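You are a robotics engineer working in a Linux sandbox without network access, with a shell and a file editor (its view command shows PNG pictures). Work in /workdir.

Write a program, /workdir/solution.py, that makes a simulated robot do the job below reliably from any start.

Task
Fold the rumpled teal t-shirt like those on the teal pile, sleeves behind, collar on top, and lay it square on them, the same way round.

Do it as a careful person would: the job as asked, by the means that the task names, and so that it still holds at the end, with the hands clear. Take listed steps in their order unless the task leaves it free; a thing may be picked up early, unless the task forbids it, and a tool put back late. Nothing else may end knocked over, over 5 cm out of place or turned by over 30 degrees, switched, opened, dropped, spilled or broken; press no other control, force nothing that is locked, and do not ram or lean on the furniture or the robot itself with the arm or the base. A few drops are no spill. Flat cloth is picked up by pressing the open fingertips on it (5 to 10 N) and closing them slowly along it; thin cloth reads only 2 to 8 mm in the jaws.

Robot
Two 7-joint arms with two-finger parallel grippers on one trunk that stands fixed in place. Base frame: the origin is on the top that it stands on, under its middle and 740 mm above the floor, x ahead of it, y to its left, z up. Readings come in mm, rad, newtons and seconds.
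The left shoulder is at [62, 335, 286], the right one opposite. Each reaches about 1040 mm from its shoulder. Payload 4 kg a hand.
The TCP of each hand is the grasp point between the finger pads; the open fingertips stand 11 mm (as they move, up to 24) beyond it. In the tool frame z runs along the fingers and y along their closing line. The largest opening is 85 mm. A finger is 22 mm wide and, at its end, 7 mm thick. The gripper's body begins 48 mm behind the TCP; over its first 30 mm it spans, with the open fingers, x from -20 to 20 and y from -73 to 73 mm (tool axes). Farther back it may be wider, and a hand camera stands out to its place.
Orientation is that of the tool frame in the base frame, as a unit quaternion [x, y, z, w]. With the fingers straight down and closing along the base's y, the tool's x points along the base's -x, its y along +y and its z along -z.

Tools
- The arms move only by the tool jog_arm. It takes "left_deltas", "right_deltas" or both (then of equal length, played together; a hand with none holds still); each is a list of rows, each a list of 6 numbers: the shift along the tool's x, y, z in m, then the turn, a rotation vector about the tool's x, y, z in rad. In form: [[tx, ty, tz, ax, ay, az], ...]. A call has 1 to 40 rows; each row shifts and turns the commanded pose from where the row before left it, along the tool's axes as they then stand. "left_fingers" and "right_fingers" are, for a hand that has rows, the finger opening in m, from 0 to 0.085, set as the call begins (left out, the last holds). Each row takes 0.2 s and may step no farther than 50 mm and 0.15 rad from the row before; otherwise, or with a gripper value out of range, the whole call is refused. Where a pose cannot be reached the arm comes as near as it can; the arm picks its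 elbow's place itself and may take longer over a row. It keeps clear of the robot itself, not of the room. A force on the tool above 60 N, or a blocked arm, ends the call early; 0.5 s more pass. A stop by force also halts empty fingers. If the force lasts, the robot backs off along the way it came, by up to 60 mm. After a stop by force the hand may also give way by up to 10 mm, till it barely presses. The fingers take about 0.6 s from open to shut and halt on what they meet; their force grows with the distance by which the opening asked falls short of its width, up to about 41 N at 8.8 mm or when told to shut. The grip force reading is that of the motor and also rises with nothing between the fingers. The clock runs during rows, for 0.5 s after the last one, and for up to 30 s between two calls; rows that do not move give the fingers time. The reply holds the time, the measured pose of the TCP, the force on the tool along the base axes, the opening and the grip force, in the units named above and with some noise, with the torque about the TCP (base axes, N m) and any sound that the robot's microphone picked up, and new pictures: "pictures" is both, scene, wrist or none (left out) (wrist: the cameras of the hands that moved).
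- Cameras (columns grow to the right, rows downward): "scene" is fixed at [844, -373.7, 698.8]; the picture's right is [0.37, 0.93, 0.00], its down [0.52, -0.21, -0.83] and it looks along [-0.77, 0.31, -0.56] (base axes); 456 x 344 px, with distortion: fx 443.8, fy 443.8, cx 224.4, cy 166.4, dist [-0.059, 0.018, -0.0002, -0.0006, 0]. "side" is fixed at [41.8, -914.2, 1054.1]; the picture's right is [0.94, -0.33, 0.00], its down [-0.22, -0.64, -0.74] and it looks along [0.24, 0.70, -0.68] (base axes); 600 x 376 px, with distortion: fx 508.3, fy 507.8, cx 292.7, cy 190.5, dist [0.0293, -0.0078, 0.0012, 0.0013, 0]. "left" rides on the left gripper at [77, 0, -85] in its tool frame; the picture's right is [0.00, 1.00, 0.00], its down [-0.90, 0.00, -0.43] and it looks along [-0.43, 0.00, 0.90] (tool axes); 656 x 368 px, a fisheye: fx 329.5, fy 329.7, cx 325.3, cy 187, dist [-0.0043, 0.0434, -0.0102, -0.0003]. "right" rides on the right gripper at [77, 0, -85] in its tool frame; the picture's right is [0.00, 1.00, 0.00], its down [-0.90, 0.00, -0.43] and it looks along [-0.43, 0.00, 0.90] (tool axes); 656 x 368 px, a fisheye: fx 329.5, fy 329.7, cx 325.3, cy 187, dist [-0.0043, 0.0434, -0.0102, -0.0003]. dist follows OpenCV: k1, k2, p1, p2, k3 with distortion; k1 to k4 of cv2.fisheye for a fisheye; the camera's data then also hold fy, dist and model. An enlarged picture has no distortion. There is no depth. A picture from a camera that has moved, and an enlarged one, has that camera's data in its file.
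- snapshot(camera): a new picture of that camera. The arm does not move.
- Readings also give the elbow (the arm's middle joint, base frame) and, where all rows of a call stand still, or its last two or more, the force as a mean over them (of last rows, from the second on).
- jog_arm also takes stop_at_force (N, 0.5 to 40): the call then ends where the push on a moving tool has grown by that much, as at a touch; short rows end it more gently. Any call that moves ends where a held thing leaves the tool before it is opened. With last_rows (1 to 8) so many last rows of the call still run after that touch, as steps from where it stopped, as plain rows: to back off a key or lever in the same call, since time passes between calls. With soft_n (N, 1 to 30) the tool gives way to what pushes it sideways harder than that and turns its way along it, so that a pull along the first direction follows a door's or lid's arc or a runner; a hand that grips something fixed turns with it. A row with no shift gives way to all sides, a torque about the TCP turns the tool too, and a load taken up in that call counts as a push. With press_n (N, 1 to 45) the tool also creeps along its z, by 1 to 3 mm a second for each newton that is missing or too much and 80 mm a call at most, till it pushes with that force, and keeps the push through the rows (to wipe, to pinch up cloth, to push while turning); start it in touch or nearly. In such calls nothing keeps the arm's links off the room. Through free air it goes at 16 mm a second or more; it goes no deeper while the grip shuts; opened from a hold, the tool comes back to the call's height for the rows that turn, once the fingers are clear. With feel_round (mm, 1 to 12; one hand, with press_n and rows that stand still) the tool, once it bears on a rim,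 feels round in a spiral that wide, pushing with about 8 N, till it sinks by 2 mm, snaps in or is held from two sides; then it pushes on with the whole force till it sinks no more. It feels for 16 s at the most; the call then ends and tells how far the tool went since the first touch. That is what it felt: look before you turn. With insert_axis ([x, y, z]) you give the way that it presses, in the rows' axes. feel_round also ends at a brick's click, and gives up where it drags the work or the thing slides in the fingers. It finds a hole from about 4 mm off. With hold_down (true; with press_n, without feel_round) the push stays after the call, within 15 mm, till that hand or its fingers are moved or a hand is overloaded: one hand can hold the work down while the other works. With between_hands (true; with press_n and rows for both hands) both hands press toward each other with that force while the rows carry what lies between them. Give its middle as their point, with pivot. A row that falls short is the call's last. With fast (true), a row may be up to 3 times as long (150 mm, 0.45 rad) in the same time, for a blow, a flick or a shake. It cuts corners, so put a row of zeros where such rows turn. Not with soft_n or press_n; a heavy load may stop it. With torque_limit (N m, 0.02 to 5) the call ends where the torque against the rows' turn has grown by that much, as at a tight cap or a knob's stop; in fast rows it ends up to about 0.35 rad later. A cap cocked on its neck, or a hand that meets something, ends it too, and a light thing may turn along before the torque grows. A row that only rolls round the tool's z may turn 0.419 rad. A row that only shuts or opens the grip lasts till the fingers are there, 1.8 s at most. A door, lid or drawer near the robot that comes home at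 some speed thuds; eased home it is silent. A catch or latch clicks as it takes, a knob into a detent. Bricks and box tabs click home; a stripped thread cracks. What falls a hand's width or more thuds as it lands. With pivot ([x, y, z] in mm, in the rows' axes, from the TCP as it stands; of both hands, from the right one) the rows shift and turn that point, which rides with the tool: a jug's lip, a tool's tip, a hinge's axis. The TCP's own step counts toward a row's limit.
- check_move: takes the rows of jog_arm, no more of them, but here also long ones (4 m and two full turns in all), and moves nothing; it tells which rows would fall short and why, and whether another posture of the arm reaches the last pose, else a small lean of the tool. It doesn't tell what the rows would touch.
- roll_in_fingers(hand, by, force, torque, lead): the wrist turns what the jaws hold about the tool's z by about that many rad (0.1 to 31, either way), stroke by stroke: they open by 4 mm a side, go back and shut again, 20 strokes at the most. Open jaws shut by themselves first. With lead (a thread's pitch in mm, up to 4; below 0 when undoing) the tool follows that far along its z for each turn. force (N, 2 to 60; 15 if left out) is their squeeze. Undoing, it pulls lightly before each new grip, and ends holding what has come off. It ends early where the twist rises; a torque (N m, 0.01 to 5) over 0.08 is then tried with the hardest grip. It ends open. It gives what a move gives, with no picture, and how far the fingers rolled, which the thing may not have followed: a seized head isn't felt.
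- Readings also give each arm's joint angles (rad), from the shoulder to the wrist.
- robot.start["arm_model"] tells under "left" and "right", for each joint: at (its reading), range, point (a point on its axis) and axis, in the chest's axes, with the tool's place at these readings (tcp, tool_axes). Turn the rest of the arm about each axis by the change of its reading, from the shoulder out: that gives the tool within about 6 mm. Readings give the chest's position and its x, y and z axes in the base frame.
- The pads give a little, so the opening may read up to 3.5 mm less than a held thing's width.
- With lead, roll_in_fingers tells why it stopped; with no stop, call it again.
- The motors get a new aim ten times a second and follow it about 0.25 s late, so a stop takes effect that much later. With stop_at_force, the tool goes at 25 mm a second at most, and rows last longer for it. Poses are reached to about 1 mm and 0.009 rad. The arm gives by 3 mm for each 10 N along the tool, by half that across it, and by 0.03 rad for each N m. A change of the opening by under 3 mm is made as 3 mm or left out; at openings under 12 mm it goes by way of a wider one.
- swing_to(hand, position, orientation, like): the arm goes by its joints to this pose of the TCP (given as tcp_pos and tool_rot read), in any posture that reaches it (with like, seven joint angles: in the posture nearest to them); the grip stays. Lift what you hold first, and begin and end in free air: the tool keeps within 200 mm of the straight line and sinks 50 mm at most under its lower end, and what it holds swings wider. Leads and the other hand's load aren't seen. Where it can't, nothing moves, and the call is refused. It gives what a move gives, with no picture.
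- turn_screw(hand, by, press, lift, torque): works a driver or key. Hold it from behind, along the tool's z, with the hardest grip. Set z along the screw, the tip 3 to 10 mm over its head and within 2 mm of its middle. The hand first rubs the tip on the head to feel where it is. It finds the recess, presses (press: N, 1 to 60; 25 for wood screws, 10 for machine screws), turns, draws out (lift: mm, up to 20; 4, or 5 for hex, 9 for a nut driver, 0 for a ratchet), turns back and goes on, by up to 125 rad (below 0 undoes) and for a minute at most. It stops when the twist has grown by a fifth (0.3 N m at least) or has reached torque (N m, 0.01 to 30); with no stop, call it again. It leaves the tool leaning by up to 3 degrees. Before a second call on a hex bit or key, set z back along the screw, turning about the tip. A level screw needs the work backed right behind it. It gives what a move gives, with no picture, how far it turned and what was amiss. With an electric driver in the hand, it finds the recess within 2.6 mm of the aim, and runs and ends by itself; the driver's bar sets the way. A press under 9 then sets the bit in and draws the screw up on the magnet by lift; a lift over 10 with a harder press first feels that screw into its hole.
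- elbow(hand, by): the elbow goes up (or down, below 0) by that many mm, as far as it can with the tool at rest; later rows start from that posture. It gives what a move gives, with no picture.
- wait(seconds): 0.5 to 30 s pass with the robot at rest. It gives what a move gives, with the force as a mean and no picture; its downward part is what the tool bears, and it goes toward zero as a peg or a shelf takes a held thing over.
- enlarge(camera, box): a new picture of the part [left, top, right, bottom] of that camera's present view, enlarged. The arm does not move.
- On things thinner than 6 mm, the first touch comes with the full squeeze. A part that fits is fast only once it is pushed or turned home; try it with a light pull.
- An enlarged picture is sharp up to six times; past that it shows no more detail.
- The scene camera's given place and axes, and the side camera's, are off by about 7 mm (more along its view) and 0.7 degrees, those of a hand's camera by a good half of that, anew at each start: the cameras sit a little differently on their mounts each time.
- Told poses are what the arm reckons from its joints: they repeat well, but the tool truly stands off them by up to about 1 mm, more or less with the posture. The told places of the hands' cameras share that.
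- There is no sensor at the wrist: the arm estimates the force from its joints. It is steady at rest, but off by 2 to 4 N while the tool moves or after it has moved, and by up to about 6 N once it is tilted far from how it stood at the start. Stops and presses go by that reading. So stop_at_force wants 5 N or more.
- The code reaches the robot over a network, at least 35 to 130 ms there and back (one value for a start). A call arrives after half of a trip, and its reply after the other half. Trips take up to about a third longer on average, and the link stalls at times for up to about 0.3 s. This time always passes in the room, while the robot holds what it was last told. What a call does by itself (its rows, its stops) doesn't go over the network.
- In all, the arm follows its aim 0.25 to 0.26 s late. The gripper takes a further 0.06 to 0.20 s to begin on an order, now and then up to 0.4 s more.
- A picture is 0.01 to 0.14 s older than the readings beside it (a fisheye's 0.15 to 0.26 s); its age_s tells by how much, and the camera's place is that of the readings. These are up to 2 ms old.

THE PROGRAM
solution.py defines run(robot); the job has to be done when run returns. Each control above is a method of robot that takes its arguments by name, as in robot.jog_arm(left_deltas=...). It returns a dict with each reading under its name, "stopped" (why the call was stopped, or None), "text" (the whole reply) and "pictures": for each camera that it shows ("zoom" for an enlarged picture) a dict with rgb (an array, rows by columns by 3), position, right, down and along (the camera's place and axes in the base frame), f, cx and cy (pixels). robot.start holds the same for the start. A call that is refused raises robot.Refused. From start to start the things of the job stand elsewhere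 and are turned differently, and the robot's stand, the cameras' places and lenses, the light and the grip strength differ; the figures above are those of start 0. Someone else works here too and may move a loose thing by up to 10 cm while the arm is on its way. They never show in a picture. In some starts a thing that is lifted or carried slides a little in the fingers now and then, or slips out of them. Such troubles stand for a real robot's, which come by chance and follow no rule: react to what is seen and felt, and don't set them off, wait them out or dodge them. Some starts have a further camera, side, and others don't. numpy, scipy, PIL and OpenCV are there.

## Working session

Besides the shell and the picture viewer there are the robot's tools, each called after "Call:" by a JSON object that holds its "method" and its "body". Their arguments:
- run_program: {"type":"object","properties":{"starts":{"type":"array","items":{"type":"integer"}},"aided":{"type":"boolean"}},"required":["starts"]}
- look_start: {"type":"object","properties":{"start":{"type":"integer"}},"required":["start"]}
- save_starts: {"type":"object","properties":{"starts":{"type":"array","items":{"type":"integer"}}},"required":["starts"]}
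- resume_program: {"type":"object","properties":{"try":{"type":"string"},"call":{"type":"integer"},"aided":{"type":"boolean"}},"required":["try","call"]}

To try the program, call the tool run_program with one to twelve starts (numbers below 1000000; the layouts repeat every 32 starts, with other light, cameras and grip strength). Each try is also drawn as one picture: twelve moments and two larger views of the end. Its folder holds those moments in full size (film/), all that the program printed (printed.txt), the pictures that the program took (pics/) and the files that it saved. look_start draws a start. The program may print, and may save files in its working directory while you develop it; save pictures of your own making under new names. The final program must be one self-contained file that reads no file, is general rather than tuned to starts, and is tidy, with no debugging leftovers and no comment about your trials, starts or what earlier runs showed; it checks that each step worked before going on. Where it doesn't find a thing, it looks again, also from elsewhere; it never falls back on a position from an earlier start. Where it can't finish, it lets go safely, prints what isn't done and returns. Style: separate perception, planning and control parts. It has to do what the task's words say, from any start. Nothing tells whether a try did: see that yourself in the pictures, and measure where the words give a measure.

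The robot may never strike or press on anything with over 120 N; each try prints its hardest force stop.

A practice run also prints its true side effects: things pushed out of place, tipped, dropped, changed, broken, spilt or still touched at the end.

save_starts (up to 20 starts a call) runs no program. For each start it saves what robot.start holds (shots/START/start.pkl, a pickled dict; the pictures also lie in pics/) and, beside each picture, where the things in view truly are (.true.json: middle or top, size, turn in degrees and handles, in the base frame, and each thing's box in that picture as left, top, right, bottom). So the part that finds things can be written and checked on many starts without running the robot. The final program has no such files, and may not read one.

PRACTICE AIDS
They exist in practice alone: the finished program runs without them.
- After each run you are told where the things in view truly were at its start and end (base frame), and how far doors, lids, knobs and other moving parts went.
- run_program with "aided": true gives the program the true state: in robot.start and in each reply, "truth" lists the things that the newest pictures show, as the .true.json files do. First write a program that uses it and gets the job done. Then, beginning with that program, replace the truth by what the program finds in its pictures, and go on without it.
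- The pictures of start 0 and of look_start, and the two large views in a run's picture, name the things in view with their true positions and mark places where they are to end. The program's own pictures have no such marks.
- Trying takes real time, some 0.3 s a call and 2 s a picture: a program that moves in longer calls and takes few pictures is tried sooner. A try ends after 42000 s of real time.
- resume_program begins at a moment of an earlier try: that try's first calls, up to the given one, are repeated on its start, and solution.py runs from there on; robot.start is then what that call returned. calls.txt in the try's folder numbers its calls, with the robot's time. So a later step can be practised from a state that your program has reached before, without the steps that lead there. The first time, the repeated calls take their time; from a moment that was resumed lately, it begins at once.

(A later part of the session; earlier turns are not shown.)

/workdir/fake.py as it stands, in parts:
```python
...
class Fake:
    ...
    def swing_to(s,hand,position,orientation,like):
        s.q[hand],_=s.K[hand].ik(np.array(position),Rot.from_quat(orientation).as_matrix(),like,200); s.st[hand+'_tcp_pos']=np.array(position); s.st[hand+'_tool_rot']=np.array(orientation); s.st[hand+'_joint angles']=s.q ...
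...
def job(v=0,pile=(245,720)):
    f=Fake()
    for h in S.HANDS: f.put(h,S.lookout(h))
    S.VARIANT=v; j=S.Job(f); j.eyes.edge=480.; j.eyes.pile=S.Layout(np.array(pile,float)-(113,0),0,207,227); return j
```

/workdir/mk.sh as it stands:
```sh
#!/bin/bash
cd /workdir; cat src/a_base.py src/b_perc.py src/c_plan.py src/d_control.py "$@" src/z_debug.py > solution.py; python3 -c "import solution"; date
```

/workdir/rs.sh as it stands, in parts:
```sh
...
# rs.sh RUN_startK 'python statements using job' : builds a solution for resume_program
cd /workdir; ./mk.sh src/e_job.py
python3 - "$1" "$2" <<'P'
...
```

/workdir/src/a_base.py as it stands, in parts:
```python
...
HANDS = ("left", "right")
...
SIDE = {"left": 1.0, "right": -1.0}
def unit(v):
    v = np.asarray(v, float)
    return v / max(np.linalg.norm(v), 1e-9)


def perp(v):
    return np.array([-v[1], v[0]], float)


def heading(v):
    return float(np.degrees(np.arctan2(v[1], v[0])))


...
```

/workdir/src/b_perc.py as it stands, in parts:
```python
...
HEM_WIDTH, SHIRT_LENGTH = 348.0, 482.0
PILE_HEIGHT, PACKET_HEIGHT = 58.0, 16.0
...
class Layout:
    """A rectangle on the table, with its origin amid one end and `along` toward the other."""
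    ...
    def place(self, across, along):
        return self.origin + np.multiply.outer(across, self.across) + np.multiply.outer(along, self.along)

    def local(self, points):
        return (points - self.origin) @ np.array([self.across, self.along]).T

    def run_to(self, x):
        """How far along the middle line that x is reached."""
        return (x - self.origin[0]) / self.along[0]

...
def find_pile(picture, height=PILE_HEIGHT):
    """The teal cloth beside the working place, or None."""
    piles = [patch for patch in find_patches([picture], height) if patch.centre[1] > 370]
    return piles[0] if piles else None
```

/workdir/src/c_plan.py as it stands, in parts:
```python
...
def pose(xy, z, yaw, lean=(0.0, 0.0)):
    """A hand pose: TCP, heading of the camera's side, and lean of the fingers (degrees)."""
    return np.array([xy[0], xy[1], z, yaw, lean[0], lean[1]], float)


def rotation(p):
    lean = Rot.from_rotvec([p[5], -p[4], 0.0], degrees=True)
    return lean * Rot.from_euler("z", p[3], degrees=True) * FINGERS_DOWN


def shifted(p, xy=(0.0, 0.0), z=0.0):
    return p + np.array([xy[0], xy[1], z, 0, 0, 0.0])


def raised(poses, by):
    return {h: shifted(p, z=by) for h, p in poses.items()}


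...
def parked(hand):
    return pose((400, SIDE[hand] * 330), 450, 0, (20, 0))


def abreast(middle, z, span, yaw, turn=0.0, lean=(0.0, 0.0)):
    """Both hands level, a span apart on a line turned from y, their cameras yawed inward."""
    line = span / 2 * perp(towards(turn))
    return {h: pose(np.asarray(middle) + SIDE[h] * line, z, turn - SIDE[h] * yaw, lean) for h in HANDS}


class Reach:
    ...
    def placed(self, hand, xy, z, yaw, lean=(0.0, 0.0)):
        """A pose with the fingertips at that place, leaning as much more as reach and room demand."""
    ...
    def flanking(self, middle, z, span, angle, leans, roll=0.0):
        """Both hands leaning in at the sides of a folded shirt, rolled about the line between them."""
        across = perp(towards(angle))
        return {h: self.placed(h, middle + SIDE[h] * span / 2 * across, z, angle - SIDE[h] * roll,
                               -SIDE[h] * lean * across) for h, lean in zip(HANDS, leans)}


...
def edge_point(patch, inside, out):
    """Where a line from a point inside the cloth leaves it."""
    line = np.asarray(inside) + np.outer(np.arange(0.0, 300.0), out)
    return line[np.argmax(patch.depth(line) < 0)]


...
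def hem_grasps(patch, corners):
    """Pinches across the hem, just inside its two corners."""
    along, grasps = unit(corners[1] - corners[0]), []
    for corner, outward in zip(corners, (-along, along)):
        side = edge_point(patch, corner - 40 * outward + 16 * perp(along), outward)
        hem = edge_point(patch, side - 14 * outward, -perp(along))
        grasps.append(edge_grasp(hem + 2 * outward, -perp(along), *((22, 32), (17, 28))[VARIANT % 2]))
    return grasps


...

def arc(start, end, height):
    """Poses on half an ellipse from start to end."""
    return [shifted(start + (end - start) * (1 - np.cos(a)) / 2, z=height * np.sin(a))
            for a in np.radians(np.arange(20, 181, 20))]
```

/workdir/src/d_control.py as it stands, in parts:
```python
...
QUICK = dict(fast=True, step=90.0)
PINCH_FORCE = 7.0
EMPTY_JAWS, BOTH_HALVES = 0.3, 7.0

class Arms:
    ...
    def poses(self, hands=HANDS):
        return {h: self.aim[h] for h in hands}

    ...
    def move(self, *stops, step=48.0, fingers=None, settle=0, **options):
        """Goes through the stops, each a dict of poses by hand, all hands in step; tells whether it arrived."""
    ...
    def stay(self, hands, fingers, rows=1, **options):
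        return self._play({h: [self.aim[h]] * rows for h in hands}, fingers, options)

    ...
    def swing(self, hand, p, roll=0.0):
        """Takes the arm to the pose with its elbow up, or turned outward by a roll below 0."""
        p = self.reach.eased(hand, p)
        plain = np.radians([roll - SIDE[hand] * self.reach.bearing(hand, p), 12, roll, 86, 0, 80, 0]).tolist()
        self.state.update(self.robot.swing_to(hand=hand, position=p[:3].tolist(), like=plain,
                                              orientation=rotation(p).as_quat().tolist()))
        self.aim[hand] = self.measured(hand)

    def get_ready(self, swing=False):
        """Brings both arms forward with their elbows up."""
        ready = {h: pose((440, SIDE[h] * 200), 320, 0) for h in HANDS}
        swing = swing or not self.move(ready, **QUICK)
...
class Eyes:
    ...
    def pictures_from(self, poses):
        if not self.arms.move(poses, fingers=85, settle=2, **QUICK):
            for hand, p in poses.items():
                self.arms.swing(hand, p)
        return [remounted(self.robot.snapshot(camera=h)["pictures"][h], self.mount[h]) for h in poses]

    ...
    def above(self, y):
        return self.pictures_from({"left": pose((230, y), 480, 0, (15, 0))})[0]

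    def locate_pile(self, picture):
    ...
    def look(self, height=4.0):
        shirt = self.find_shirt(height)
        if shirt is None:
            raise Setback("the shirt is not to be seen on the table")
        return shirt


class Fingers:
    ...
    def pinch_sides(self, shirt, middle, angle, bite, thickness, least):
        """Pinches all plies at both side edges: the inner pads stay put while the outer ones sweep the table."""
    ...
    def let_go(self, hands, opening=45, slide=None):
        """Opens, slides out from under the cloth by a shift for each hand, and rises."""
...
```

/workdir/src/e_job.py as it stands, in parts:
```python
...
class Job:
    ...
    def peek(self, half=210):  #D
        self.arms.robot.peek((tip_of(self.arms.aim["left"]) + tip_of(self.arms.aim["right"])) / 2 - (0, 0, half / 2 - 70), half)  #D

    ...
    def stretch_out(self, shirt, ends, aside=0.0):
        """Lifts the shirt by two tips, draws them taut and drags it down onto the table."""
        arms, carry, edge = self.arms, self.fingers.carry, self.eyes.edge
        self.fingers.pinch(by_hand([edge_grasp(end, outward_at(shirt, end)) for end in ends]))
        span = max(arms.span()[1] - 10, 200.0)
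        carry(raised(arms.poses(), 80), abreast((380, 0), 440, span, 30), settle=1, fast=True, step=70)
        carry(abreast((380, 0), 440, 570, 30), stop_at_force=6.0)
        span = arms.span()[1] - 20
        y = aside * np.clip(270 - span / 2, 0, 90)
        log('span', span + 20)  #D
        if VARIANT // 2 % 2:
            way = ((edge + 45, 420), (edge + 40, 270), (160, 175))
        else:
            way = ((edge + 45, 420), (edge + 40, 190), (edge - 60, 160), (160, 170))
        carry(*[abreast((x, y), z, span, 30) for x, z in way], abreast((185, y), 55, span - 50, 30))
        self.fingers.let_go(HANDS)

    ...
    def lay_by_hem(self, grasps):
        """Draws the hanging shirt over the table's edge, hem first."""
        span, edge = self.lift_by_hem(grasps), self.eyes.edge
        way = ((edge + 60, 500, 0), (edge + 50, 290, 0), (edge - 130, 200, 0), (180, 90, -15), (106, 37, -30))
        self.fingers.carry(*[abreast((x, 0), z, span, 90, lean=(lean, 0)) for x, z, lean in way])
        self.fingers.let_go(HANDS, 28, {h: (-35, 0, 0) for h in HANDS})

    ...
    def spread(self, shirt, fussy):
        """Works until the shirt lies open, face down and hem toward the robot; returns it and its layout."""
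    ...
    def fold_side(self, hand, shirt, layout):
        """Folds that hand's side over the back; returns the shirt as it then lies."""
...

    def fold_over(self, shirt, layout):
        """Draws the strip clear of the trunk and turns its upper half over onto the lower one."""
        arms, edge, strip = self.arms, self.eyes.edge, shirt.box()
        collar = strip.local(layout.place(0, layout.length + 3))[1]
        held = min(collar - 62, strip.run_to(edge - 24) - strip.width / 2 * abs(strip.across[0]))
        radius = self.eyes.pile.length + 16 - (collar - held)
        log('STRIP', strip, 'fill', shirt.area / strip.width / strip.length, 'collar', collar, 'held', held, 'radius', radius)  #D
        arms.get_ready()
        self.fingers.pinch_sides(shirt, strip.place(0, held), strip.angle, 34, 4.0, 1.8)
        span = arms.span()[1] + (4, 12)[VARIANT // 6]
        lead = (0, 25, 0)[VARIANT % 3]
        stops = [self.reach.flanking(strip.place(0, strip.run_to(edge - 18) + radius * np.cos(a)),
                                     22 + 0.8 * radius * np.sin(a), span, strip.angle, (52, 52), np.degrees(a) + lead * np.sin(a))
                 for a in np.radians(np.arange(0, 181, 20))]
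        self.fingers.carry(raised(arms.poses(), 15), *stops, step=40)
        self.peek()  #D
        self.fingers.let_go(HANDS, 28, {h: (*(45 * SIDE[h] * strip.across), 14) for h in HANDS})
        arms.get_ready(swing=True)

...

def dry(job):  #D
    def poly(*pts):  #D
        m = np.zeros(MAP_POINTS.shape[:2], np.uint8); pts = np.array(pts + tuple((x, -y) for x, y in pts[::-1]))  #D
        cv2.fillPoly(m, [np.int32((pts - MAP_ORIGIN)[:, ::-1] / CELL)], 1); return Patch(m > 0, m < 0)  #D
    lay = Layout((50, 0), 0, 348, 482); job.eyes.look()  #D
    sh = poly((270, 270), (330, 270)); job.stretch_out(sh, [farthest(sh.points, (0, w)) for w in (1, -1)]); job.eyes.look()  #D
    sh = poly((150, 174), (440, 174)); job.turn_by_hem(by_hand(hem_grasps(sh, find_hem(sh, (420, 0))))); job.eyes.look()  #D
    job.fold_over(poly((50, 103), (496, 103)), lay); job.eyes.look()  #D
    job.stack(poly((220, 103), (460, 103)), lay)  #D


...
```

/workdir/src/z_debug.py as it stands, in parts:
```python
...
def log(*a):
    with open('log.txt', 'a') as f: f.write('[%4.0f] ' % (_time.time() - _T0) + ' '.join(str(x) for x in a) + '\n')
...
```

View /workdir/v/a.jpg

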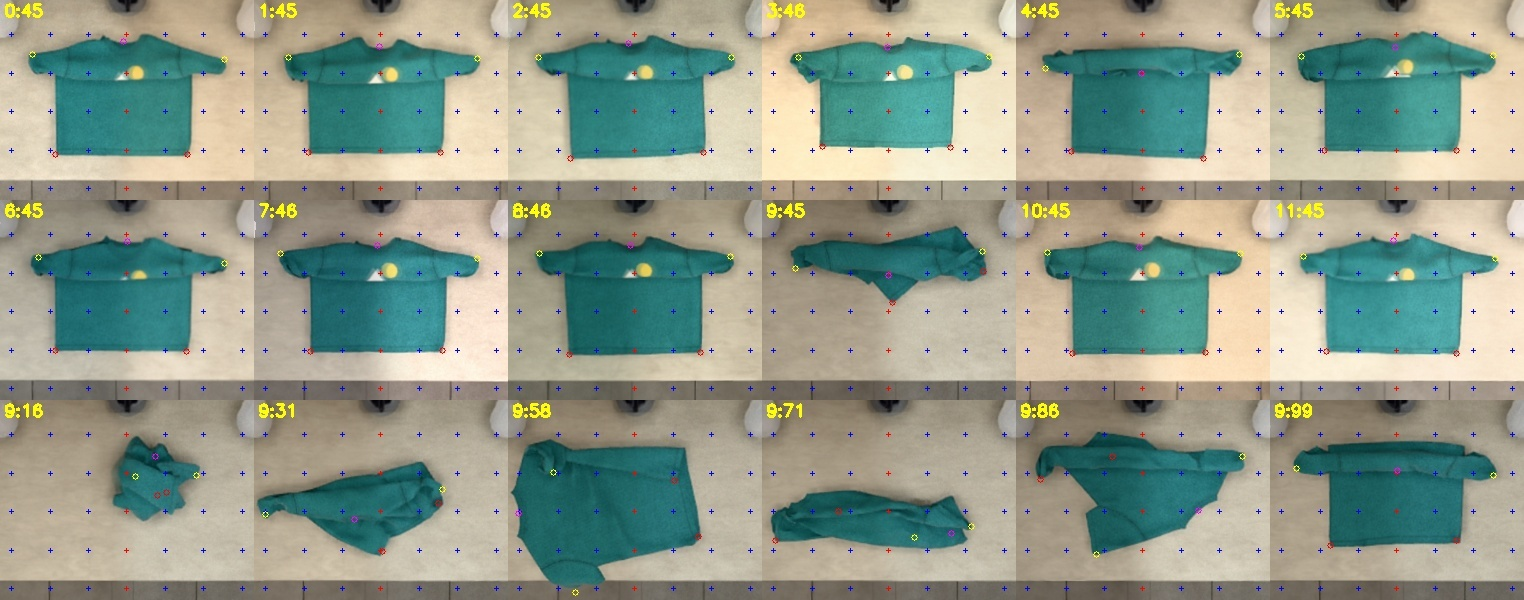

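```bash
cd /workdir && cp -r src old/src_021 && python3 - <<'E'
import re
def sub(f,a,b,n=1):
    s=open(f).read(); assert s.count(a)>=1,(f,a); open(f,'w').write(s.replace(a,b) if n==0 else s.replace(a,b,n))
P,C,J,B='src/c_plan.py','src/d_control.py','src/e_job.py','src/b_perc.py'
sub(P,", -perp(along), *((22, 32), (17, 28))[VARIANT % 2]))",", -perp(along)))")
sub(P,'''def arc(start''','''def recentred(patch, layout, hand):
    """The layout moved across to where the seam on that hand's side now lies."""
    out = SIDE[hand] * layout.across
    seam = [(edge_point(patch, layout.place(0, along), out) - layout.origin) @ out for along in (50, 130, 210)]
    shift = np.clip(np.median(seam) - layout.width / 2, -20, 20)
    return Layout(layout.origin + shift * out, layout.angle, layout.width, layout.length)


def strip_axis(patch):
    """The middle line of a shirt whose sides are folded in, from its hem on."""
    box = patch.box()
    low, high = (np.mean([edge_point(patch, box.place(0, along + step), way * box.across)
                          for way in (1, -1) for step in (-20, 0, 20)], axis=0) for along in (60, 360))
    return Layout(edge_point(patch, low, unit(low - high)), heading(high - low), box.width, SHIRT_LENGTH)


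def arc(start''')
sub(C,"EMPTY_JAWS, BOTH_HALVES = 0.3, 7.0","EMPTY_JAWS, ONE_HALF, BOTH_HALVES = 0.3, 1.8, 5.6")
sub(C,'''        self.state.update(self.robot.swing_to(hand=hand, position=p[:3].tolist(), like=plain,
                                              orientation=rotation(p).as_quat().tolist()))
''','''        try:
            self.state.update(self.robot.swing_to(hand=hand, position=p[:3].tolist(), like=plain,
                                                  orientation=rotation(p).as_quat().tolist()))
        except self.robot.Refused:
            log('REFUSED swing')  #D
            self.move({hand: p})
''')
s=open(J).read()
a=s.index("        if VARIANT // 2 % 2:"); b=s.index("        carry(*[abreast((x, y), z, span, 30)")
s=s[:a]+"        way = ((edge + 45, 420), (edge + 40, 270), (160, 175))\n"+s[b:]
s=s.replace("(106, 37, -30)","(102, 37, -30)")
a=s.index("    def fold_over"); b=s.index("def dry(job)")
s=s[:a]+'''    def fold_over(self, shirt):
        """Takes the strip by both sides below the shoulders and turns its upper half over onto the lower one."""
        arms, strip = self.arms, strip_axis(shirt)
        held = min(strip.length - 62, strip.run_to(self.eyes.edge - 14) - strip.width / 2 * abs(strip.across[0]))
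        radius = held - strip.length / 2
        log('STRIP', shirt.box(), 'fill', shirt.area / shirt.box().width / shirt.box().length, 'held', held, 'radius', radius, strip)  #D
        arms.get_ready()
        self.fingers.pinch_sides(shirt, strip.place(0, held), strip.angle, 34, 4.0, ONE_HALF)
        span = arms.span()[1] + 10
        lead = (25, 42, 25)[VARIANT % 3]

        def stop(a, extra=0):
            return self.reach.flanking(strip.place(0, strip.run_to(self.eyes.edge - 14) + radius * np.cos(a)),
                                       22 + 0.8 * radius * np.sin(a), span, strip.angle, (52, 52),
                                       np.degrees(a) + lead * np.sin(a) + extra)

        stops = [stop(a) for a in np.radians(np.arange(0, 181, 20))]
        if VARIANT % 3 == 2:
            stops[-2:] = [stop(np.radians(160), 15), stop(np.radians(172), 32), stop(np.pi)]
        self.fingers.carry(raised(arms.poses(), 15), *stops, step=40)
        self.peek()  #D
        self.fingers.let_go(HANDS, 28, {h: (*(45 * SIDE[h] * strip.across), 14) for h in HANDS})
        arms.get_ready(swing=True)

    def stack(self, shirt):
        """Carries the packet by both sides near its collar and draws it onto the pile."""
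        arms, carry, packet, pile = self.arms, self.fingers.carry, shirt.box(), self.eyes.pile
        log('PACKET', packet, 'fill', shirt.area / packet.width / packet.length, 'held')  #D
        arms.get_ready()
        self.fingers.pinch_sides(shirt, packet.place(0, packet.length - 175), packet.angle, 44, 8.0, BOTH_HALVES)
        middle, span = arms.span()
        goal = pile.place(*packet.local(middle) + (-3, 5 + (pile.length - packet.length) / 2))

        def stop(place, z, angle=pile.angle - 2.5, spread=4):
            return self.reach.flanking(np.asarray(place), z, span + spread, angle, (30, 60))

        lane = self.eyes.edge - 100
        carry(raised(arms.poses(), 25), stop(middle + (20, 0), 100, packet.angle), stop((lane, middle[1]), 260), step=35)
        carry(stop((lane, goal[1] - 80), 260), stop(goal + 135 * pile.along, 260), step=35, settle=2)
        way = ((115, 215), (60, 170), (15, 115)) if VARIANT // 3 % 2 == 0 else ((125, 215), (75, 165), (38, 115), (22, 86))
        end = stop(goal, 80) if VARIANT // 6 == 0 else stop(goal, 72, spread=24)
        carry(*[stop(goal + ahead * pile.along, z) for ahead, z in way], end, step=25)
        self.fingers.let_go(HANDS, 32, {h: (*(45 * SIDE[h] * pile.across), 14) for h in HANDS})
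        arms.move({"left": shifted(arms.aim["left"], z=50),
                   "right": self.reach.placed("right", pile.centre + (120, -200), 250, 0, (0, 50))})

    def pat(self):
        arms, pile = self.arms, self.eyes.pile
        def view():  #D
            self.eyes.pictures_from({"left": pose((230, pile.centre[1]), 480, 0, (15, 0)), "right": pose(pile.centre + (30, -330), 130, 90, (0, 75))})  #D
        view(); log('UNPATTED')  #D
        for across, along in ((80, 150), (80, 80), (-80, 150), (-80, 80)):
            down = {"left": pose(pile.place(across, along), 95, pile.angle + 90)}
            arms.move(raised(down, 45), down, fingers=70)
            arms.stay(down, 70, 3, press_n=5.0)
            arms.move(raised(down, 45))
        arms.move(raised(down, 200))
        view()  #D
        arms.move({"right": self.reach.placed("right", (400, 0), 300, 0, (0, 30))}, **QUICK)
        arms.swing("right", parked("right"))

    def insist(self, step, shirt, height):
        """Repeats a step, with a fresh look, for as long as only its pinch misses."""
        while True:
            try:
                return step(shirt)
            except Miss:
                shirt = self.eyes.look(height)

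    def fold_and_stack(self, fussy):
        eyes = self.eyes
        shirt, layout = self.spread(eyes.look(), fussy)
        shirt = self.fold_side("left", shirt, layout)
        shirt = self.fold_side("right", shirt, recentred(shirt, layout, "right"))
        self.insist(self.fold_over, shirt, 4.0)
        eyes.locate_pile(eyes.above(eyes.pile.centre[1]))
        self.insist(self.stack, eyes.look(PACKET_HEIGHT), PACKET_HEIGHT)
        self.pat()
        top = find_pile(eyes.above(eyes.pile.centre[1]), PILE_HEIGHT + PACKET_HEIGHT + 4)
        log('FINAL', top.box(), 'fill', top.area / top.box().width / top.box().length, 'off', top.box().centre - eyes.pile.centre)  #D


'''+s[b:]
s=s.replace("(496, 103)), lay)","(496, 103)))").replace("(460, 103)), lay)","(460, 103))); job.pat()")
open(J,'w').write(s)
E
./mk.sh src/e_job.py; cat /tmp/t3.py; cat fake.py | head -80
```

```text
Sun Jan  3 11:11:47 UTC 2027
import sys; sys.path.insert(0,'/workdir')
import fake, solution as S
S.DRY=False; S.BOTH_HALVES=1
j=fake.job(int(sys.argv[1]),(245,float(sys.argv[2]))); j.eyes.look=lambda:j.eyes.pictures_from({h: S.lookout(h) for h in S.HANDS}); S.dry(j)
"""Kinematic stand-in: checks that the rows are legal and reachable."""
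import numpy as np, pickle, solution as S
from scipy.spatial.transform import Rotation as Rot
from kin import Kin, d as START
class Fake:
    class Refused(Exception): pass
    def __init__(s):
        s.start=dict(START); s.st=dict(START); s.K={h:Kin(h) for h in S.HANDS}; s.q={h:np.array(START[h+'_joint angles']) for h in S.HANDS}; s.n=0; s.t=0
        s.st['stopped']=None; s.st['text']=''
    def put(s,h,p):
        b=np.radians(S.heading(p[:2]-[62,S.SIDE[h]*335]))
        best=min((s.K[h].ik(p[:3],S.rotation(p).as_matrix(),[sg*b,0.5,0,1.5,0,1.2,0],200) for sg in(1,-1)),key=lambda r:r[1]*100+abs(r[0][2])+abs(r[0][4]))
        s.q[h]=best[0]; s.st[h+'_tcp_pos']=p[:3].copy(); s.st[h+'_tool_rot']=S.rotation(p).as_quat(); s.start=dict(s.st)
    def swing_to(s,hand,position,orientation,like):
        s.q[hand],_=s.K[hand].ik(np.array(position),Rot.from_quat(orientation).as_matrix(),like,200); s.st[hand+'_tcp_pos']=np.array(position); s.st[hand+'_tool_rot']=np.array(orientation); s.st[hand+'_joint angles']=s.q[hand]; return dict(s.st)
    def elbow(s,hand,by):
        q=s.q[hand].copy(); q[0]-=q[2]; q[2]=0; s.q[hand],_=s.K[hand].ik(s.st[hand+'_tcp_pos'],Rot.from_quat(s.st[hand+'_tool_rot']).as_matrix(),q,200); return dict(s.st)
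    def snapshot(s,camera): return {'pictures':{camera:START['pictures'].get(camera)}}
    def peek(s,p,h): pass
    def links(s,h):
        a,B,P,_=s.K[h].fk(s.q[h],True)
        pts=[np.c_[np.linspace(P[1],P[3],8),np.full(8,46)],np.c_[np.linspace(P[3],P[5],7),np.full(7,44)],np.c_[a+S.HAND_BALLS[:,:3]@B.T,S.HAND_BALLS[:,3]]]
        return np.vstack(pts)
    def jog_arm(s,**k):
        s.n+=1; bad={}; gap=1e9; pole=1e9
        hs=[h for h in S.HANDS if h+'_deltas' in k]; m=3 if k.get('fast') else 1
        rows=len(k[hs[0]+'_deltas']); s.t+=0.2*rows+0.6
        for i in range(rows):
            for h in hs:
                r=np.array(k[h+'_deltas'][i]); assert np.linalg.norm(r[:3])<=0.05*m and np.linalg.norm(r[3:])<=0.15*m,r
                R=Rot.from_quat(s.st[h+'_tool_rot']); p=s.st[h+'_tcp_pos']+R.apply(r[:3]*1000); R=R*Rot.from_rotvec(r[3:])
                s.st[h+'_tcp_pos']=p; s.st[h+'_tool_rot']=R.as_quat()
                s.q[h],e=s.K[h].ik(p,R.as_matrix(),s.q[h])
                if e>0.01: bad.setdefault(h,[]).append((i,p.round().tolist(),round(e,2)))
            A,B=s.links('left'),s.links('right')
            gap=min(gap,(np.linalg.norm(A[:,None,:3]-B[None,:,:3],axis=-1)-A[:,None,3]-B[None,:,3]).min())
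            C=np.vstack([A,B]); pole=min(pole,(np.linalg.norm(C[:,:2]-[-20,0],axis=1)-35-C[:,3]).min())
        for h in hs:
            s.st[h+'_joint angles']=s.q[h]
            if h+'_fingers' in k: s.st[h+'_grip_width']=max(k[h+'_fingers']*1000,3)
        print(s.n,'rows',rows,*[f"{h[0]} {s.st[h+'_tcp_pos'].round()} q{np.degrees(s.q[h]).round().astype(int)}" for h in hs],'gap %.0f pole %.0f'%(gap,pole),{h:(len(b),b[0],b[-1]) for h,b in bad.items()} or '')
        return dict(s.st)
S.log=lambda *a:None
def job(v=0,pile=(245,720)):
    f=Fake()
    for h in S.HANDS: f.put(h,S.lookout(h))
    S.VARIANT=v; j=S.Job(f); j.eyes.edge=480.; j.eyes.pile=S.Layout(np.array(pile,float)-(113,0),0,207,227); return j
```

```bash
cd /workdir && python3 /tmp/t3.py 11 720 | tail -42 | grep -E "\{|gap -|gap [0-9] |pole -" | cut -c1-260; python3 /tmp/t3.py 1 520 | tail -42 | grep -E "\{|gap -|gap [0-9] |pole -"| cut -c1-260
```

```text
19 rows 4 l [467. 175. 134.] q[ 34  29  19 104 -12  49 171] r [125. 175. 134.] q[ 85  37   3  88  -2  55 -80] gap 9 pole 39 
46 rows 14 l [282. 600.  95.] q[-175  -44 -101  121  -59   54   23] gap 190 pole 213 {'left': (4, (10, [274.0, 588.0, 192.0], np.float64(0.01)), (13, [282.0, 600.0, 95.0], np.float64(0.26)))}
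47 rows 3 l [282. 600.  95.] q[-175  -44 -101  121  -59   54   23] gap 197 pole 213 {'left': (3, (0, [282.0, 600.0, 95.0], np.float64(0.26)), (2, [282.0, 600.0, 95.0], np.float64(0.26)))}
48 rows 1 l [282. 600. 140.] q[-175  -35 -102  118  -46   54   13] gap 211 pole 213 {'left': (1, (0, [282.0, 600.0, 140.0], np.float64(0.21)), (0, [282.0, 600.0, 140.0], np.float64(0.21)))}
49 rows 3 l [212. 600.  95.] q[-175  -41  -94  128  -62   51   40] gap 201 pole 213 {'left': (3, (0, [247.0, 600.0, 140.0], np.float64(0.3)), (2, [212.0, 600.0, 95.0], np.float64(0.45)))}
50 rows 3 l [212. 600.  95.] q[-175  -41  -94  128  -62   51   40] gap 201 pole 213 {'left': (3, (0, [212.0, 600.0, 95.0], np.float64(0.45)), (2, [212.0, 600.0, 95.0], np.float64(0.45)))}
51 rows 1 l [212. 600. 140.] q[-175  -33  -93  124  -48   51   28] gap 213 pole 213 {'left': (1, (0, [212.0, 600.0, 140.0], np.float64(0.41)), (0, [212.0, 600.0, 140.0], np.float64(0.41)))}
52 rows 5 l [282. 440.  95.] q[-153  -57  -82  138  -61   71   18] gap 144 pole 213 {'left': (1, (0, [230.0, 560.0, 140.0], np.float64(0.07)), (0, [230.0, 560.0, 140.0], np.float64(0.07)))}
```

```bash
cd /workdir && python3 - <<'E'
J='src/e_job.py'; s=open(J).read()
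a=s.index("        for across, along in ((80, 150)"); b=s.index("        view()  #D\n        arms.move({\"right\": self.reach.placed(\"right\", (400")
s=s[:a]+'''        def stop(along, z):
            return self.reach.flanking(pile.place(0, along), z, pile.width - 55, pile.angle, (30, 60), 90)

        arms.move({"right": self.reach.placed("right", pile.centre + (0, -200), 160, 90, (0, 60))})
        arms.swing("left", stop(150, 180)["left"], -60)
        arms.move(*[stop(along, z) for along in (150, 80) for z in (130, 80, 74, 74, 130)], fingers=70, step=25)
        arms.move({"left": shifted(arms.aim["left"], z=50), "right": self.reach.placed("right", pile.centre + (0, -200), 160, 90, (0, 60))})
        arms.swing("left", pose((230, pile.centre[1]), 480, 0, (15, 0)))
'''+s[b:]
open(J,'w').write(s)
E
./mk.sh src/e_job.py; python3 /tmp/t3.py 11 720 | tail -14 | cut -c1-230; python3 /tmp/t3.py 1 520 | tail -14 | cut -c1-230
```

```text
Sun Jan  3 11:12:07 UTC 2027
38 rows 2 l [286.  77.  28.] q[ 20  36 -22 137 -15  -1 -22] r [286. -79.  28.] q[ 19  36 -22 137 -15  -1 -21] gap 63 pole 221 
39 rows 4 l [286.  76.  27.] q[  4  42 -34 139 -10  -7 -19] r [286. -78.  27.] q[  4  42 -34 140 -10  -7 -18] gap 69 pole 224 
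40 rows 12 l [384.  80. 281.] q[-33  20 -64 108 -12  50 -17] r [376. -91. 272.] q[-58  54 -88 126  -5  24 -14] gap 75 pole 227 
41 rows 24 l [332. 794. 282.] q[-81  53 -49  43  21 107  50] r [326. 626. 269.] q[ 67  73 -16  22 -19  21 -51] gap 119 pole 127 
42 rows 12 l [200. 808.  93.] q[-93  67 -44  54  27  98  60] r [192. 617.  84.] q[ 76  78 -12  40 -18   4 -57] gap 34 pole 80 
43 rows 1 l [200. 808.  93.] q[-93  67 -44  54  27  98  60] r [192. 617.  84.] q[ 76  78 -12  40 -18   4 -57] gap 34 pole 80 
44 rows 4 l [200. 853. 207.] q[-91  60 -46  41  27 108  64] r [192. 572. 198.] q[ 75  61 -11  56 -22   4 -56] gap 27 pole 89 
45 rows 5 l [200. 853. 257.] q[-92  55 -47  41  27 109  63] r [366. 502. 265.] q[ 59  59 -12  40 -18  38 -51] gap 76 pole 109 
46 rows 8 l [230. 720. 480.] q[-113   22  -61   60    7  100   56] r [276. 390. 130.] q[ 36  71 -45  99  24 -39  32] gap 149 pole 186 
47 rows 3 r [246. 499. 172.] q[ 57  60 -31  73   0  -5  31] gap 99 pole 174 
48 rows 25 l [212. 808. 151.] q[-97  73 -74  50  46 112 135] r [212. 623. 142.] q[ 72  76 -21  34   1  13  23] gap 59 pole 102 
49 rows 3 l [212. 808. 201.] q[-97  68 -75  48  45 114 135] r [245. 499. 172.] q[ 57  60 -30  73   3  -5  27] gap 70 pole 127 
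50 rows 4 l [230. 720. 480.] q[-80  14  -5  61 -14 101  73] r [275. 390. 130.] q[ 35  71 -46  99  23 -38  34] gap 116 pole 216 
51 rows 7 r [400. -12. 321.] q[-11  17 -47  98 -16  54 -26] gap 160 pole 226 
37 rows 2 l [286.  77.  28.] q[ 20  36 -22 137 -15  -1 -22] r [286. -79.  28.] q[ 19  36 -22 137 -15  -1 -21] gap 63 pole 221 
38 rows 4 l [286.  76.  27.] q[  4  42 -34 139 -10  -7 -19] r [286. -78.  27.] q[  4  42 -34 140 -10  -7 -18] gap 69 pole 224 
39 rows 12 l [384.  80. 281.] q[-33  20 -64 108 -12  50 -17] r [376. -91. 272.] q[-58  54 -88 126  -5  24 -14] gap 75 pole 227 
40 rows 18 l [335. 598. 281.] q[-86  41 -56  78   8  95  34] r [327. 427. 272.] q[ 44  48 -36  78 -22   4 -36] gap 127 pole 219 
41 rows 10 l [200. 598. 101.] q[-102   49  -49  104   21   70   45] r [193. 427.  92.] q[ 50  67 -45  93 -14 -28 -36] gap 77 pole 173 
42 rows 1 l [200. 598. 101.] q[-102   49  -49  104   21   70   45] r [193. 427.  92.] q[ 50  67 -45  93 -14 -28 -36] gap 87 pole 173 
43 rows 4 l [200. 643. 215.] q[-103   43  -53   88   15   90   50] r [193. 382. 206.] q[ 46  50 -46 101 -23 -22 -37] gap 31 pole 149 
44 rows 5 l [200. 643. 265.] q[-103   39  -55   83   13   97   50] r [366. 302. 265.] q[ 31  39 -36  88 -21  18 -33] gap 65 pole 176 
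45 rows 8 l [230. 520. 480.] q[-145  -23  -42   86  -32  112   94] r [276. 190. 130.] q[ 14  69 -44 130  34 -53  40] gap 196 pole 213 
46 rows 3 r [246. 299. 172.] q[ 34  50 -44 113   5 -26  34] gap 111 pole 177 
47 rows 25 l [212. 608. 151.] q[-111   61  -78   99   34   86  113] r [212. 423. 142.] q[ 52  57 -35  93  -2 -20  35] gap 67 pole 186 
48 rows 3 l [212. 608. 201.] q[-111   57  -81   95   30   92  114] r [245. 299. 172.] q[ 34  49 -43 113   6 -26  33] gap 86 pole 174 
49 rows 4 l [230. 520. 480.] q[-55 -13   7  88 -12  98  59] r [275. 190. 130.] q[ 14  69 -44 130  34 -54  40] gap 173 pole 176 
50 rows 7 r [400. -12. 321.] q[-21  23 -64  98  -4  53 -36] gap 241 pole 176 
```

Call:
{"method": "run_program", "body": {"starts": [0,1,2,3,4,5,6,7,8,9,10,11], "aided": true}}

```text
start 0: the program ran to its end; ended at 264 s after 136 calls; force stops 0; side effects: none; picture: runs/022_start0/film.png
truly, at the start (base frame, mm): teal t-shirt middle [222.0, -108.0, 33.0], its own corners (two of the hem, then the upper outer ends) [[233.0, -58.0, 35.0], [249.0, -77.0, 1.0], [227.0, -148.0, 1.0], [163.0, -3.0, 11.0]], the middle of its top edge [160.0, -121.0, 2.0], 17% lying open
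truly, at the end (base frame, mm): teal t-shirt middle [249.0, 624.0, 77.0], its own corners (two of the hem, then the upper outer ends) [[137.0, 627.0, 70.0], [144.0, 639.0, 73.0], [264.0, 686.0, 81.0], [276.0, 572.0, 72.0]], the middle of its top edge [133.0, 624.0, 73.0], 28% lying open; folded teal t-shirt middle [244.0, 617.0, 52.0], turned 90.0 degrees; folded teal t-shirt middle [239.0, 623.0, 31.0], turned 91.0 degrees

start 1: the program ran to its end; ended at 300 s after 148 calls; force stops 0; side effects: none; picture: runs/022_start1/film.png
truly, at the start (base frame, mm): teal t-shirt middle [268.0, -201.0, 33.0], its own corners (two of the hem, then the upper outer ends) [[305.0, -166.0, 35.0], [308.0, -191.0, 1.0], [250.0, -237.0, 1.0], [278.0, -81.0, 11.0]], the middle of its top edge [209.0, -177.0, 2.0], 17% lying open
truly, at the end (base frame, mm): teal t-shirt middle [252.0, 517.0, 77.0], its own corners (two of the hem, then the upper outer ends) [[132.0, 478.0, 72.0], [140.0, 543.0, 69.0], [264.0, 593.0, 71.0], [297.0, 461.0, 72.0]], the middle of its top edge [141.0, 516.0, 68.0], 27% lying open; folded teal t-shirt middle [245.0, 518.0, 52.0], turned 90.0 degrees; folded teal t-shirt middle [240.0, 523.0, 31.0], turned 91.0 degrees

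start 2: the program ran to its end; ended at 272 s after 135 calls; force stops 0; side effects: none; picture: runs/022_start2/film.png
truly, at the start (base frame, mm): teal t-shirt middle [246.0, -10.0, 33.0], its own corners (two of the hem, then the upper outer ends) [[266.0, 37.0, 35.0], [279.0, 16.0, 1.0], [245.0, -51.0, 1.0], [206.0, 103.0, 11.0]], the middle of its top edge [183.0, -13.0, 2.0], 17% lying open
truly, at the end (base frame, mm): teal t-shirt middle [243.0, 717.0, 78.0], its own corners (two of the hem, then the upper outer ends) [[126.0, 681.0, 70.0], [135.0, 749.0, 77.0], [255.0, 800.0, 71.0], [285.0, 676.0, 73.0]], the middle of its top edge [132.0, 714.0, 70.0], 25% lying open; folded teal t-shirt middle [243.0, 717.0, 52.0], turned 89.0 degrees; folded teal t-shirt middle [239.0, 723.0, 31.0], turned 91.0 degrees

start 3: the program ran to its end; ended at 272 s after 136 calls; force stops 0; side effects: none; picture: runs/022_start3/film.png
truly, at the start (base frame, mm): teal t-shirt middle [266.0, -59.0, 33.0], its own corners (two of the hem, then the upper outer ends) [[281.0, -9.0, 35.0], [296.0, -29.0, 1.0], [269.0, -99.0, 1.0], [214.0, 49.0, 11.0]], the middle of its top edge [204.0, -68.0, 2.0], 17% lying open
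truly, at the end (base frame, mm): teal t-shirt middle [260.0, 617.0, 76.0], its own corners (two of the hem, then the upper outer ends) [[136.0, 565.0, 66.0], [153.0, 655.0, 69.0], [296.0, 661.0, 78.0], [275.0, 570.0, 71.0]], the middle of its top edge [136.0, 616.0, 64.0], 29% lying open; folded teal t-shirt middle [244.0, 617.0, 52.0], turned 90.0 degrees; folded teal t-shirt middle [240.0, 622.0, 31.0], turned 91.0 degrees

start 4: the program ran to its end; ended at 300 s after 147 calls; force stops 0; side effects: none; picture: runs/022_start4/film.png
truly, at the start (base frame, mm): teal t-shirt middle [229.0, -99.0, 33.0], its own corners (two of the hem, then the upper outer ends) [[269.0, -66.0, 35.0], [270.0, -91.0, 1.0], [209.0, -134.0, 1.0], [247.0, 20.0, 11.0]], the middle of its top edge [172.0, -71.0, 2.0], 18% lying open
truly, at the end (base frame, mm): teal t-shirt middle [260.0, 618.0, 77.0], its own corners (two of the hem, then the upper outer ends) [[133.0, 576.0, 70.0], [141.0, 656.0, 72.0], [303.0, 674.0, 70.0], [285.0, 552.0, 70.0]], the middle of its top edge [151.0, 623.0, 69.0], 27% lying open; folded teal t-shirt middle [245.0, 617.0, 52.0], turned 90.0 degrees; folded teal t-shirt middle [240.0, 622.0, 31.0], turned 91.0 degrees

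start 5: the program ran to its end; ended at 278 s after 135 calls; force stops 0; side effects: none; picture: runs/022_start5/film.png
truly, at the start (base frame, mm): teal t-shirt middle [323.0, -72.0, 33.0], its own corners (two of the hem, then the upper outer ends) [[339.0, -23.0, 35.0], [353.0, -43.0, 1.0], [325.0, -112.0, 1.0], [274.0, 38.0, 11.0]], the middle of its top edge [260.0, -79.0, 2.0], 18% lying open
truly, at the end (base frame, mm): teal t-shirt middle [256.0, 620.0, 77.0], its own corners (two of the hem, then the upper outer ends) [[143.0, 590.0, 68.0], [157.0, 644.0, 72.0], [281.0, 669.0, 84.0], [288.0, 587.0, 72.0]], the middle of its top edge [137.0, 621.0, 64.0], 27% lying open; folded teal t-shirt middle [245.0, 617.0, 52.0], turned 90.0 degrees; folded teal t-shirt middle [240.0, 622.0, 31.0], turned 91.0 degrees

start 6: the program ran to its end; ended at 272 s after 134 calls; force stops 0; side effects: none; picture: runs/022_start6/film.png
truly, at the start (base frame, mm): teal t-shirt middle [307.0, -50.0, 33.0], its own corners (two of the hem, then the upper outer ends) [[332.0, -5.0, 35.0], [342.0, -28.0, 1.0], [300.0, -90.0, 1.0], [281.0, 67.0, 11.0]], the middle of its top edge [244.0, -44.0, 2.0], 17% lying open
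truly, at the end (base frame, mm): teal t-shirt middle [253.0, 615.0, 76.0], its own corners (two of the hem, then the upper outer ends) [[145.0, 584.0, 65.0], [144.0, 648.0, 69.0], [285.0, 662.0, 74.0], [281.0, 575.0, 73.0]], the middle of its top edge [130.0, 617.0, 64.0], 29% lying open; folded teal t-shirt middle [245.0, 617.0, 52.0], turned 90.0 degrees; folded teal t-shirt middle [240.0, 622.0, 31.0], turned 91.0 degrees

start 7: the program ran to its end; ended at 279 s after 135 calls; force stops 0; side effects: none; picture: runs/022_start7/film.png
truly, at the start (base frame, mm): teal t-shirt middle [270.0, -49.0, 33.0], its own corners (two of the hem, then the upper outer ends) [[289.0, -1.0, 35.0], [302.0, -23.0, 1.0], [270.0, -90.0, 1.0], [228.0, 63.0, 11.0]], the middle of its top edge [207.0, -53.0, 2.0], 18% lying open
truly, at the end (base frame, mm): teal t-shirt middle [253.0, 722.0, 77.0], its own corners (two of the hem, then the upper outer ends) [[137.0, 676.0, 68.0], [149.0, 772.0, 69.0], [287.0, 759.0, 67.0], [273.0, 652.0, 73.0]], the middle of its top edge [134.0, 722.0, 64.0], 27% lying open; folded teal t-shirt middle [244.0, 717.0, 52.0], turned 90.0 degrees; folded teal t-shirt middle [240.0, 723.0, 31.0], turned 91.0 degrees

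start 8: the program ran to its end; ended at 297 s after 149 calls; force stops 0; side effects: none; picture: runs/022_start8/film.png
truly, at the start (base frame, mm): teal t-shirt middle [257.0, 18.0, 33.0], its own corners (two of the hem, then the upper outer ends) [[291.0, 57.0, 35.0], [296.0, 32.0, 1.0], [242.0, -20.0, 1.0], [256.0, 138.0, 11.0]], the middle of its top edge [197.0, 37.0, 2.0], 18% lying open
truly, at the end (base frame, mm): teal t-shirt middle [250.0, 667.0, 75.0], its own corners (two of the hem, then the upper outer ends) [[131.0, 624.0, 72.0], [138.0, 699.0, 73.0], [253.0, 703.0, 83.0], [248.0, 593.0, 71.0]], the middle of its top edge [139.0, 671.0, 69.0], 28% lying open; folded teal t-shirt middle [244.0, 666.0, 52.0], turned 90.0 degrees; folded teal t-shirt middle [239.0, 672.0, 31.0], turned 91.0 degrees

start 9: the program ran to its end; ended at 304 s after 149 calls; force stops 0; side effects: none; picture: runs/022_start9/film.png
truly, at the start (base frame, mm): teal t-shirt middle [219.0, 62.0, 33.0], its own corners (two of the hem, then the upper outer ends) [[250.0, 104.0, 35.0], [257.0, 80.0, 1.0], [208.0, 23.0, 1.0], [207.0, 182.0, 11.0]], the middle of its top edge [157.0, 75.0, 2.0], 18% lying open
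truly, at the end (base frame, mm): teal t-shirt middle [250.0, 700.0, 77.0], its own corners (two of the hem, then the upper outer ends) [[139.0, 668.0, 67.0], [140.0, 718.0, 72.0], [254.0, 762.0, 76.0], [275.0, 674.0, 71.0]], the middle of its top edge [129.0, 689.0, 69.0], 26% lying open; folded teal t-shirt middle [241.0, 710.0, 52.0], turned 94.0 degrees; folded teal t-shirt middle [239.0, 722.0, 31.0], turned 91.0 degrees

start 10: the program ran to its end; ended at 300 s after 148 calls; force stops 0; side effects: none; picture: runs/022_start10/film.png
truly, at the start (base frame, mm): teal t-shirt middle [267.0, -173.0, 33.0], its own corners (two of the hem, then the upper outer ends) [[278.0, -123.0, 35.0], [294.0, -141.0, 1.0], [273.0, -213.0, 1.0], [207.0, -69.0, 11.0]], the middle of its top edge [206.0, -187.0, 2.0], 17% lying open
truly, at the end (base frame, mm): teal t-shirt middle [257.0, 515.0, 76.0], its own corners (two of the hem, then the upper outer ends) [[152.0, 480.0, 64.0], [153.0, 532.0, 71.0], [279.0, 579.0, 71.0], [294.0, 450.0, 71.0]], the middle of its top edge [147.0, 514.0, 72.0], 27% lying open; folded teal t-shirt middle [241.0, 517.0, 52.0], turned 90.0 degrees; folded teal t-shirt middle [238.0, 523.0, 31.0], turned 91.0 degrees

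start 11: the program ran to its end; ended at 274 s after 135 calls; force stops 0; side effects: none; picture: runs/022_start11/film.png
truly, at the start (base frame, mm): teal t-shirt middle [249.0, -121.0, 33.0], its own corners (two of the hem, then the upper outer ends) [[269.0, -73.0, 35.0], [282.0, -95.0, 1.0], [247.0, -161.0, 1.0], [211.0, -7.0, 11.0]], the middle of its top edge [186.0, -122.0, 2.0], 17% lying open
truly, at the end (base frame, mm): teal t-shirt middle [256.0, 618.0, 76.0], its own corners (two of the hem, then the upper outer ends) [[131.0, 582.0, 71.0], [139.0, 662.0, 71.0], [287.0, 655.0, 75.0], [299.0, 576.0, 72.0]], the middle of its top edge [140.0, 610.0, 69.0], 29% lying open; folded teal t-shirt middle [241.0, 616.0, 52.0], turned 90.0 degrees; folded teal t-shirt middle [238.0, 622.0, 31.0], turned 91.0 degrees
```

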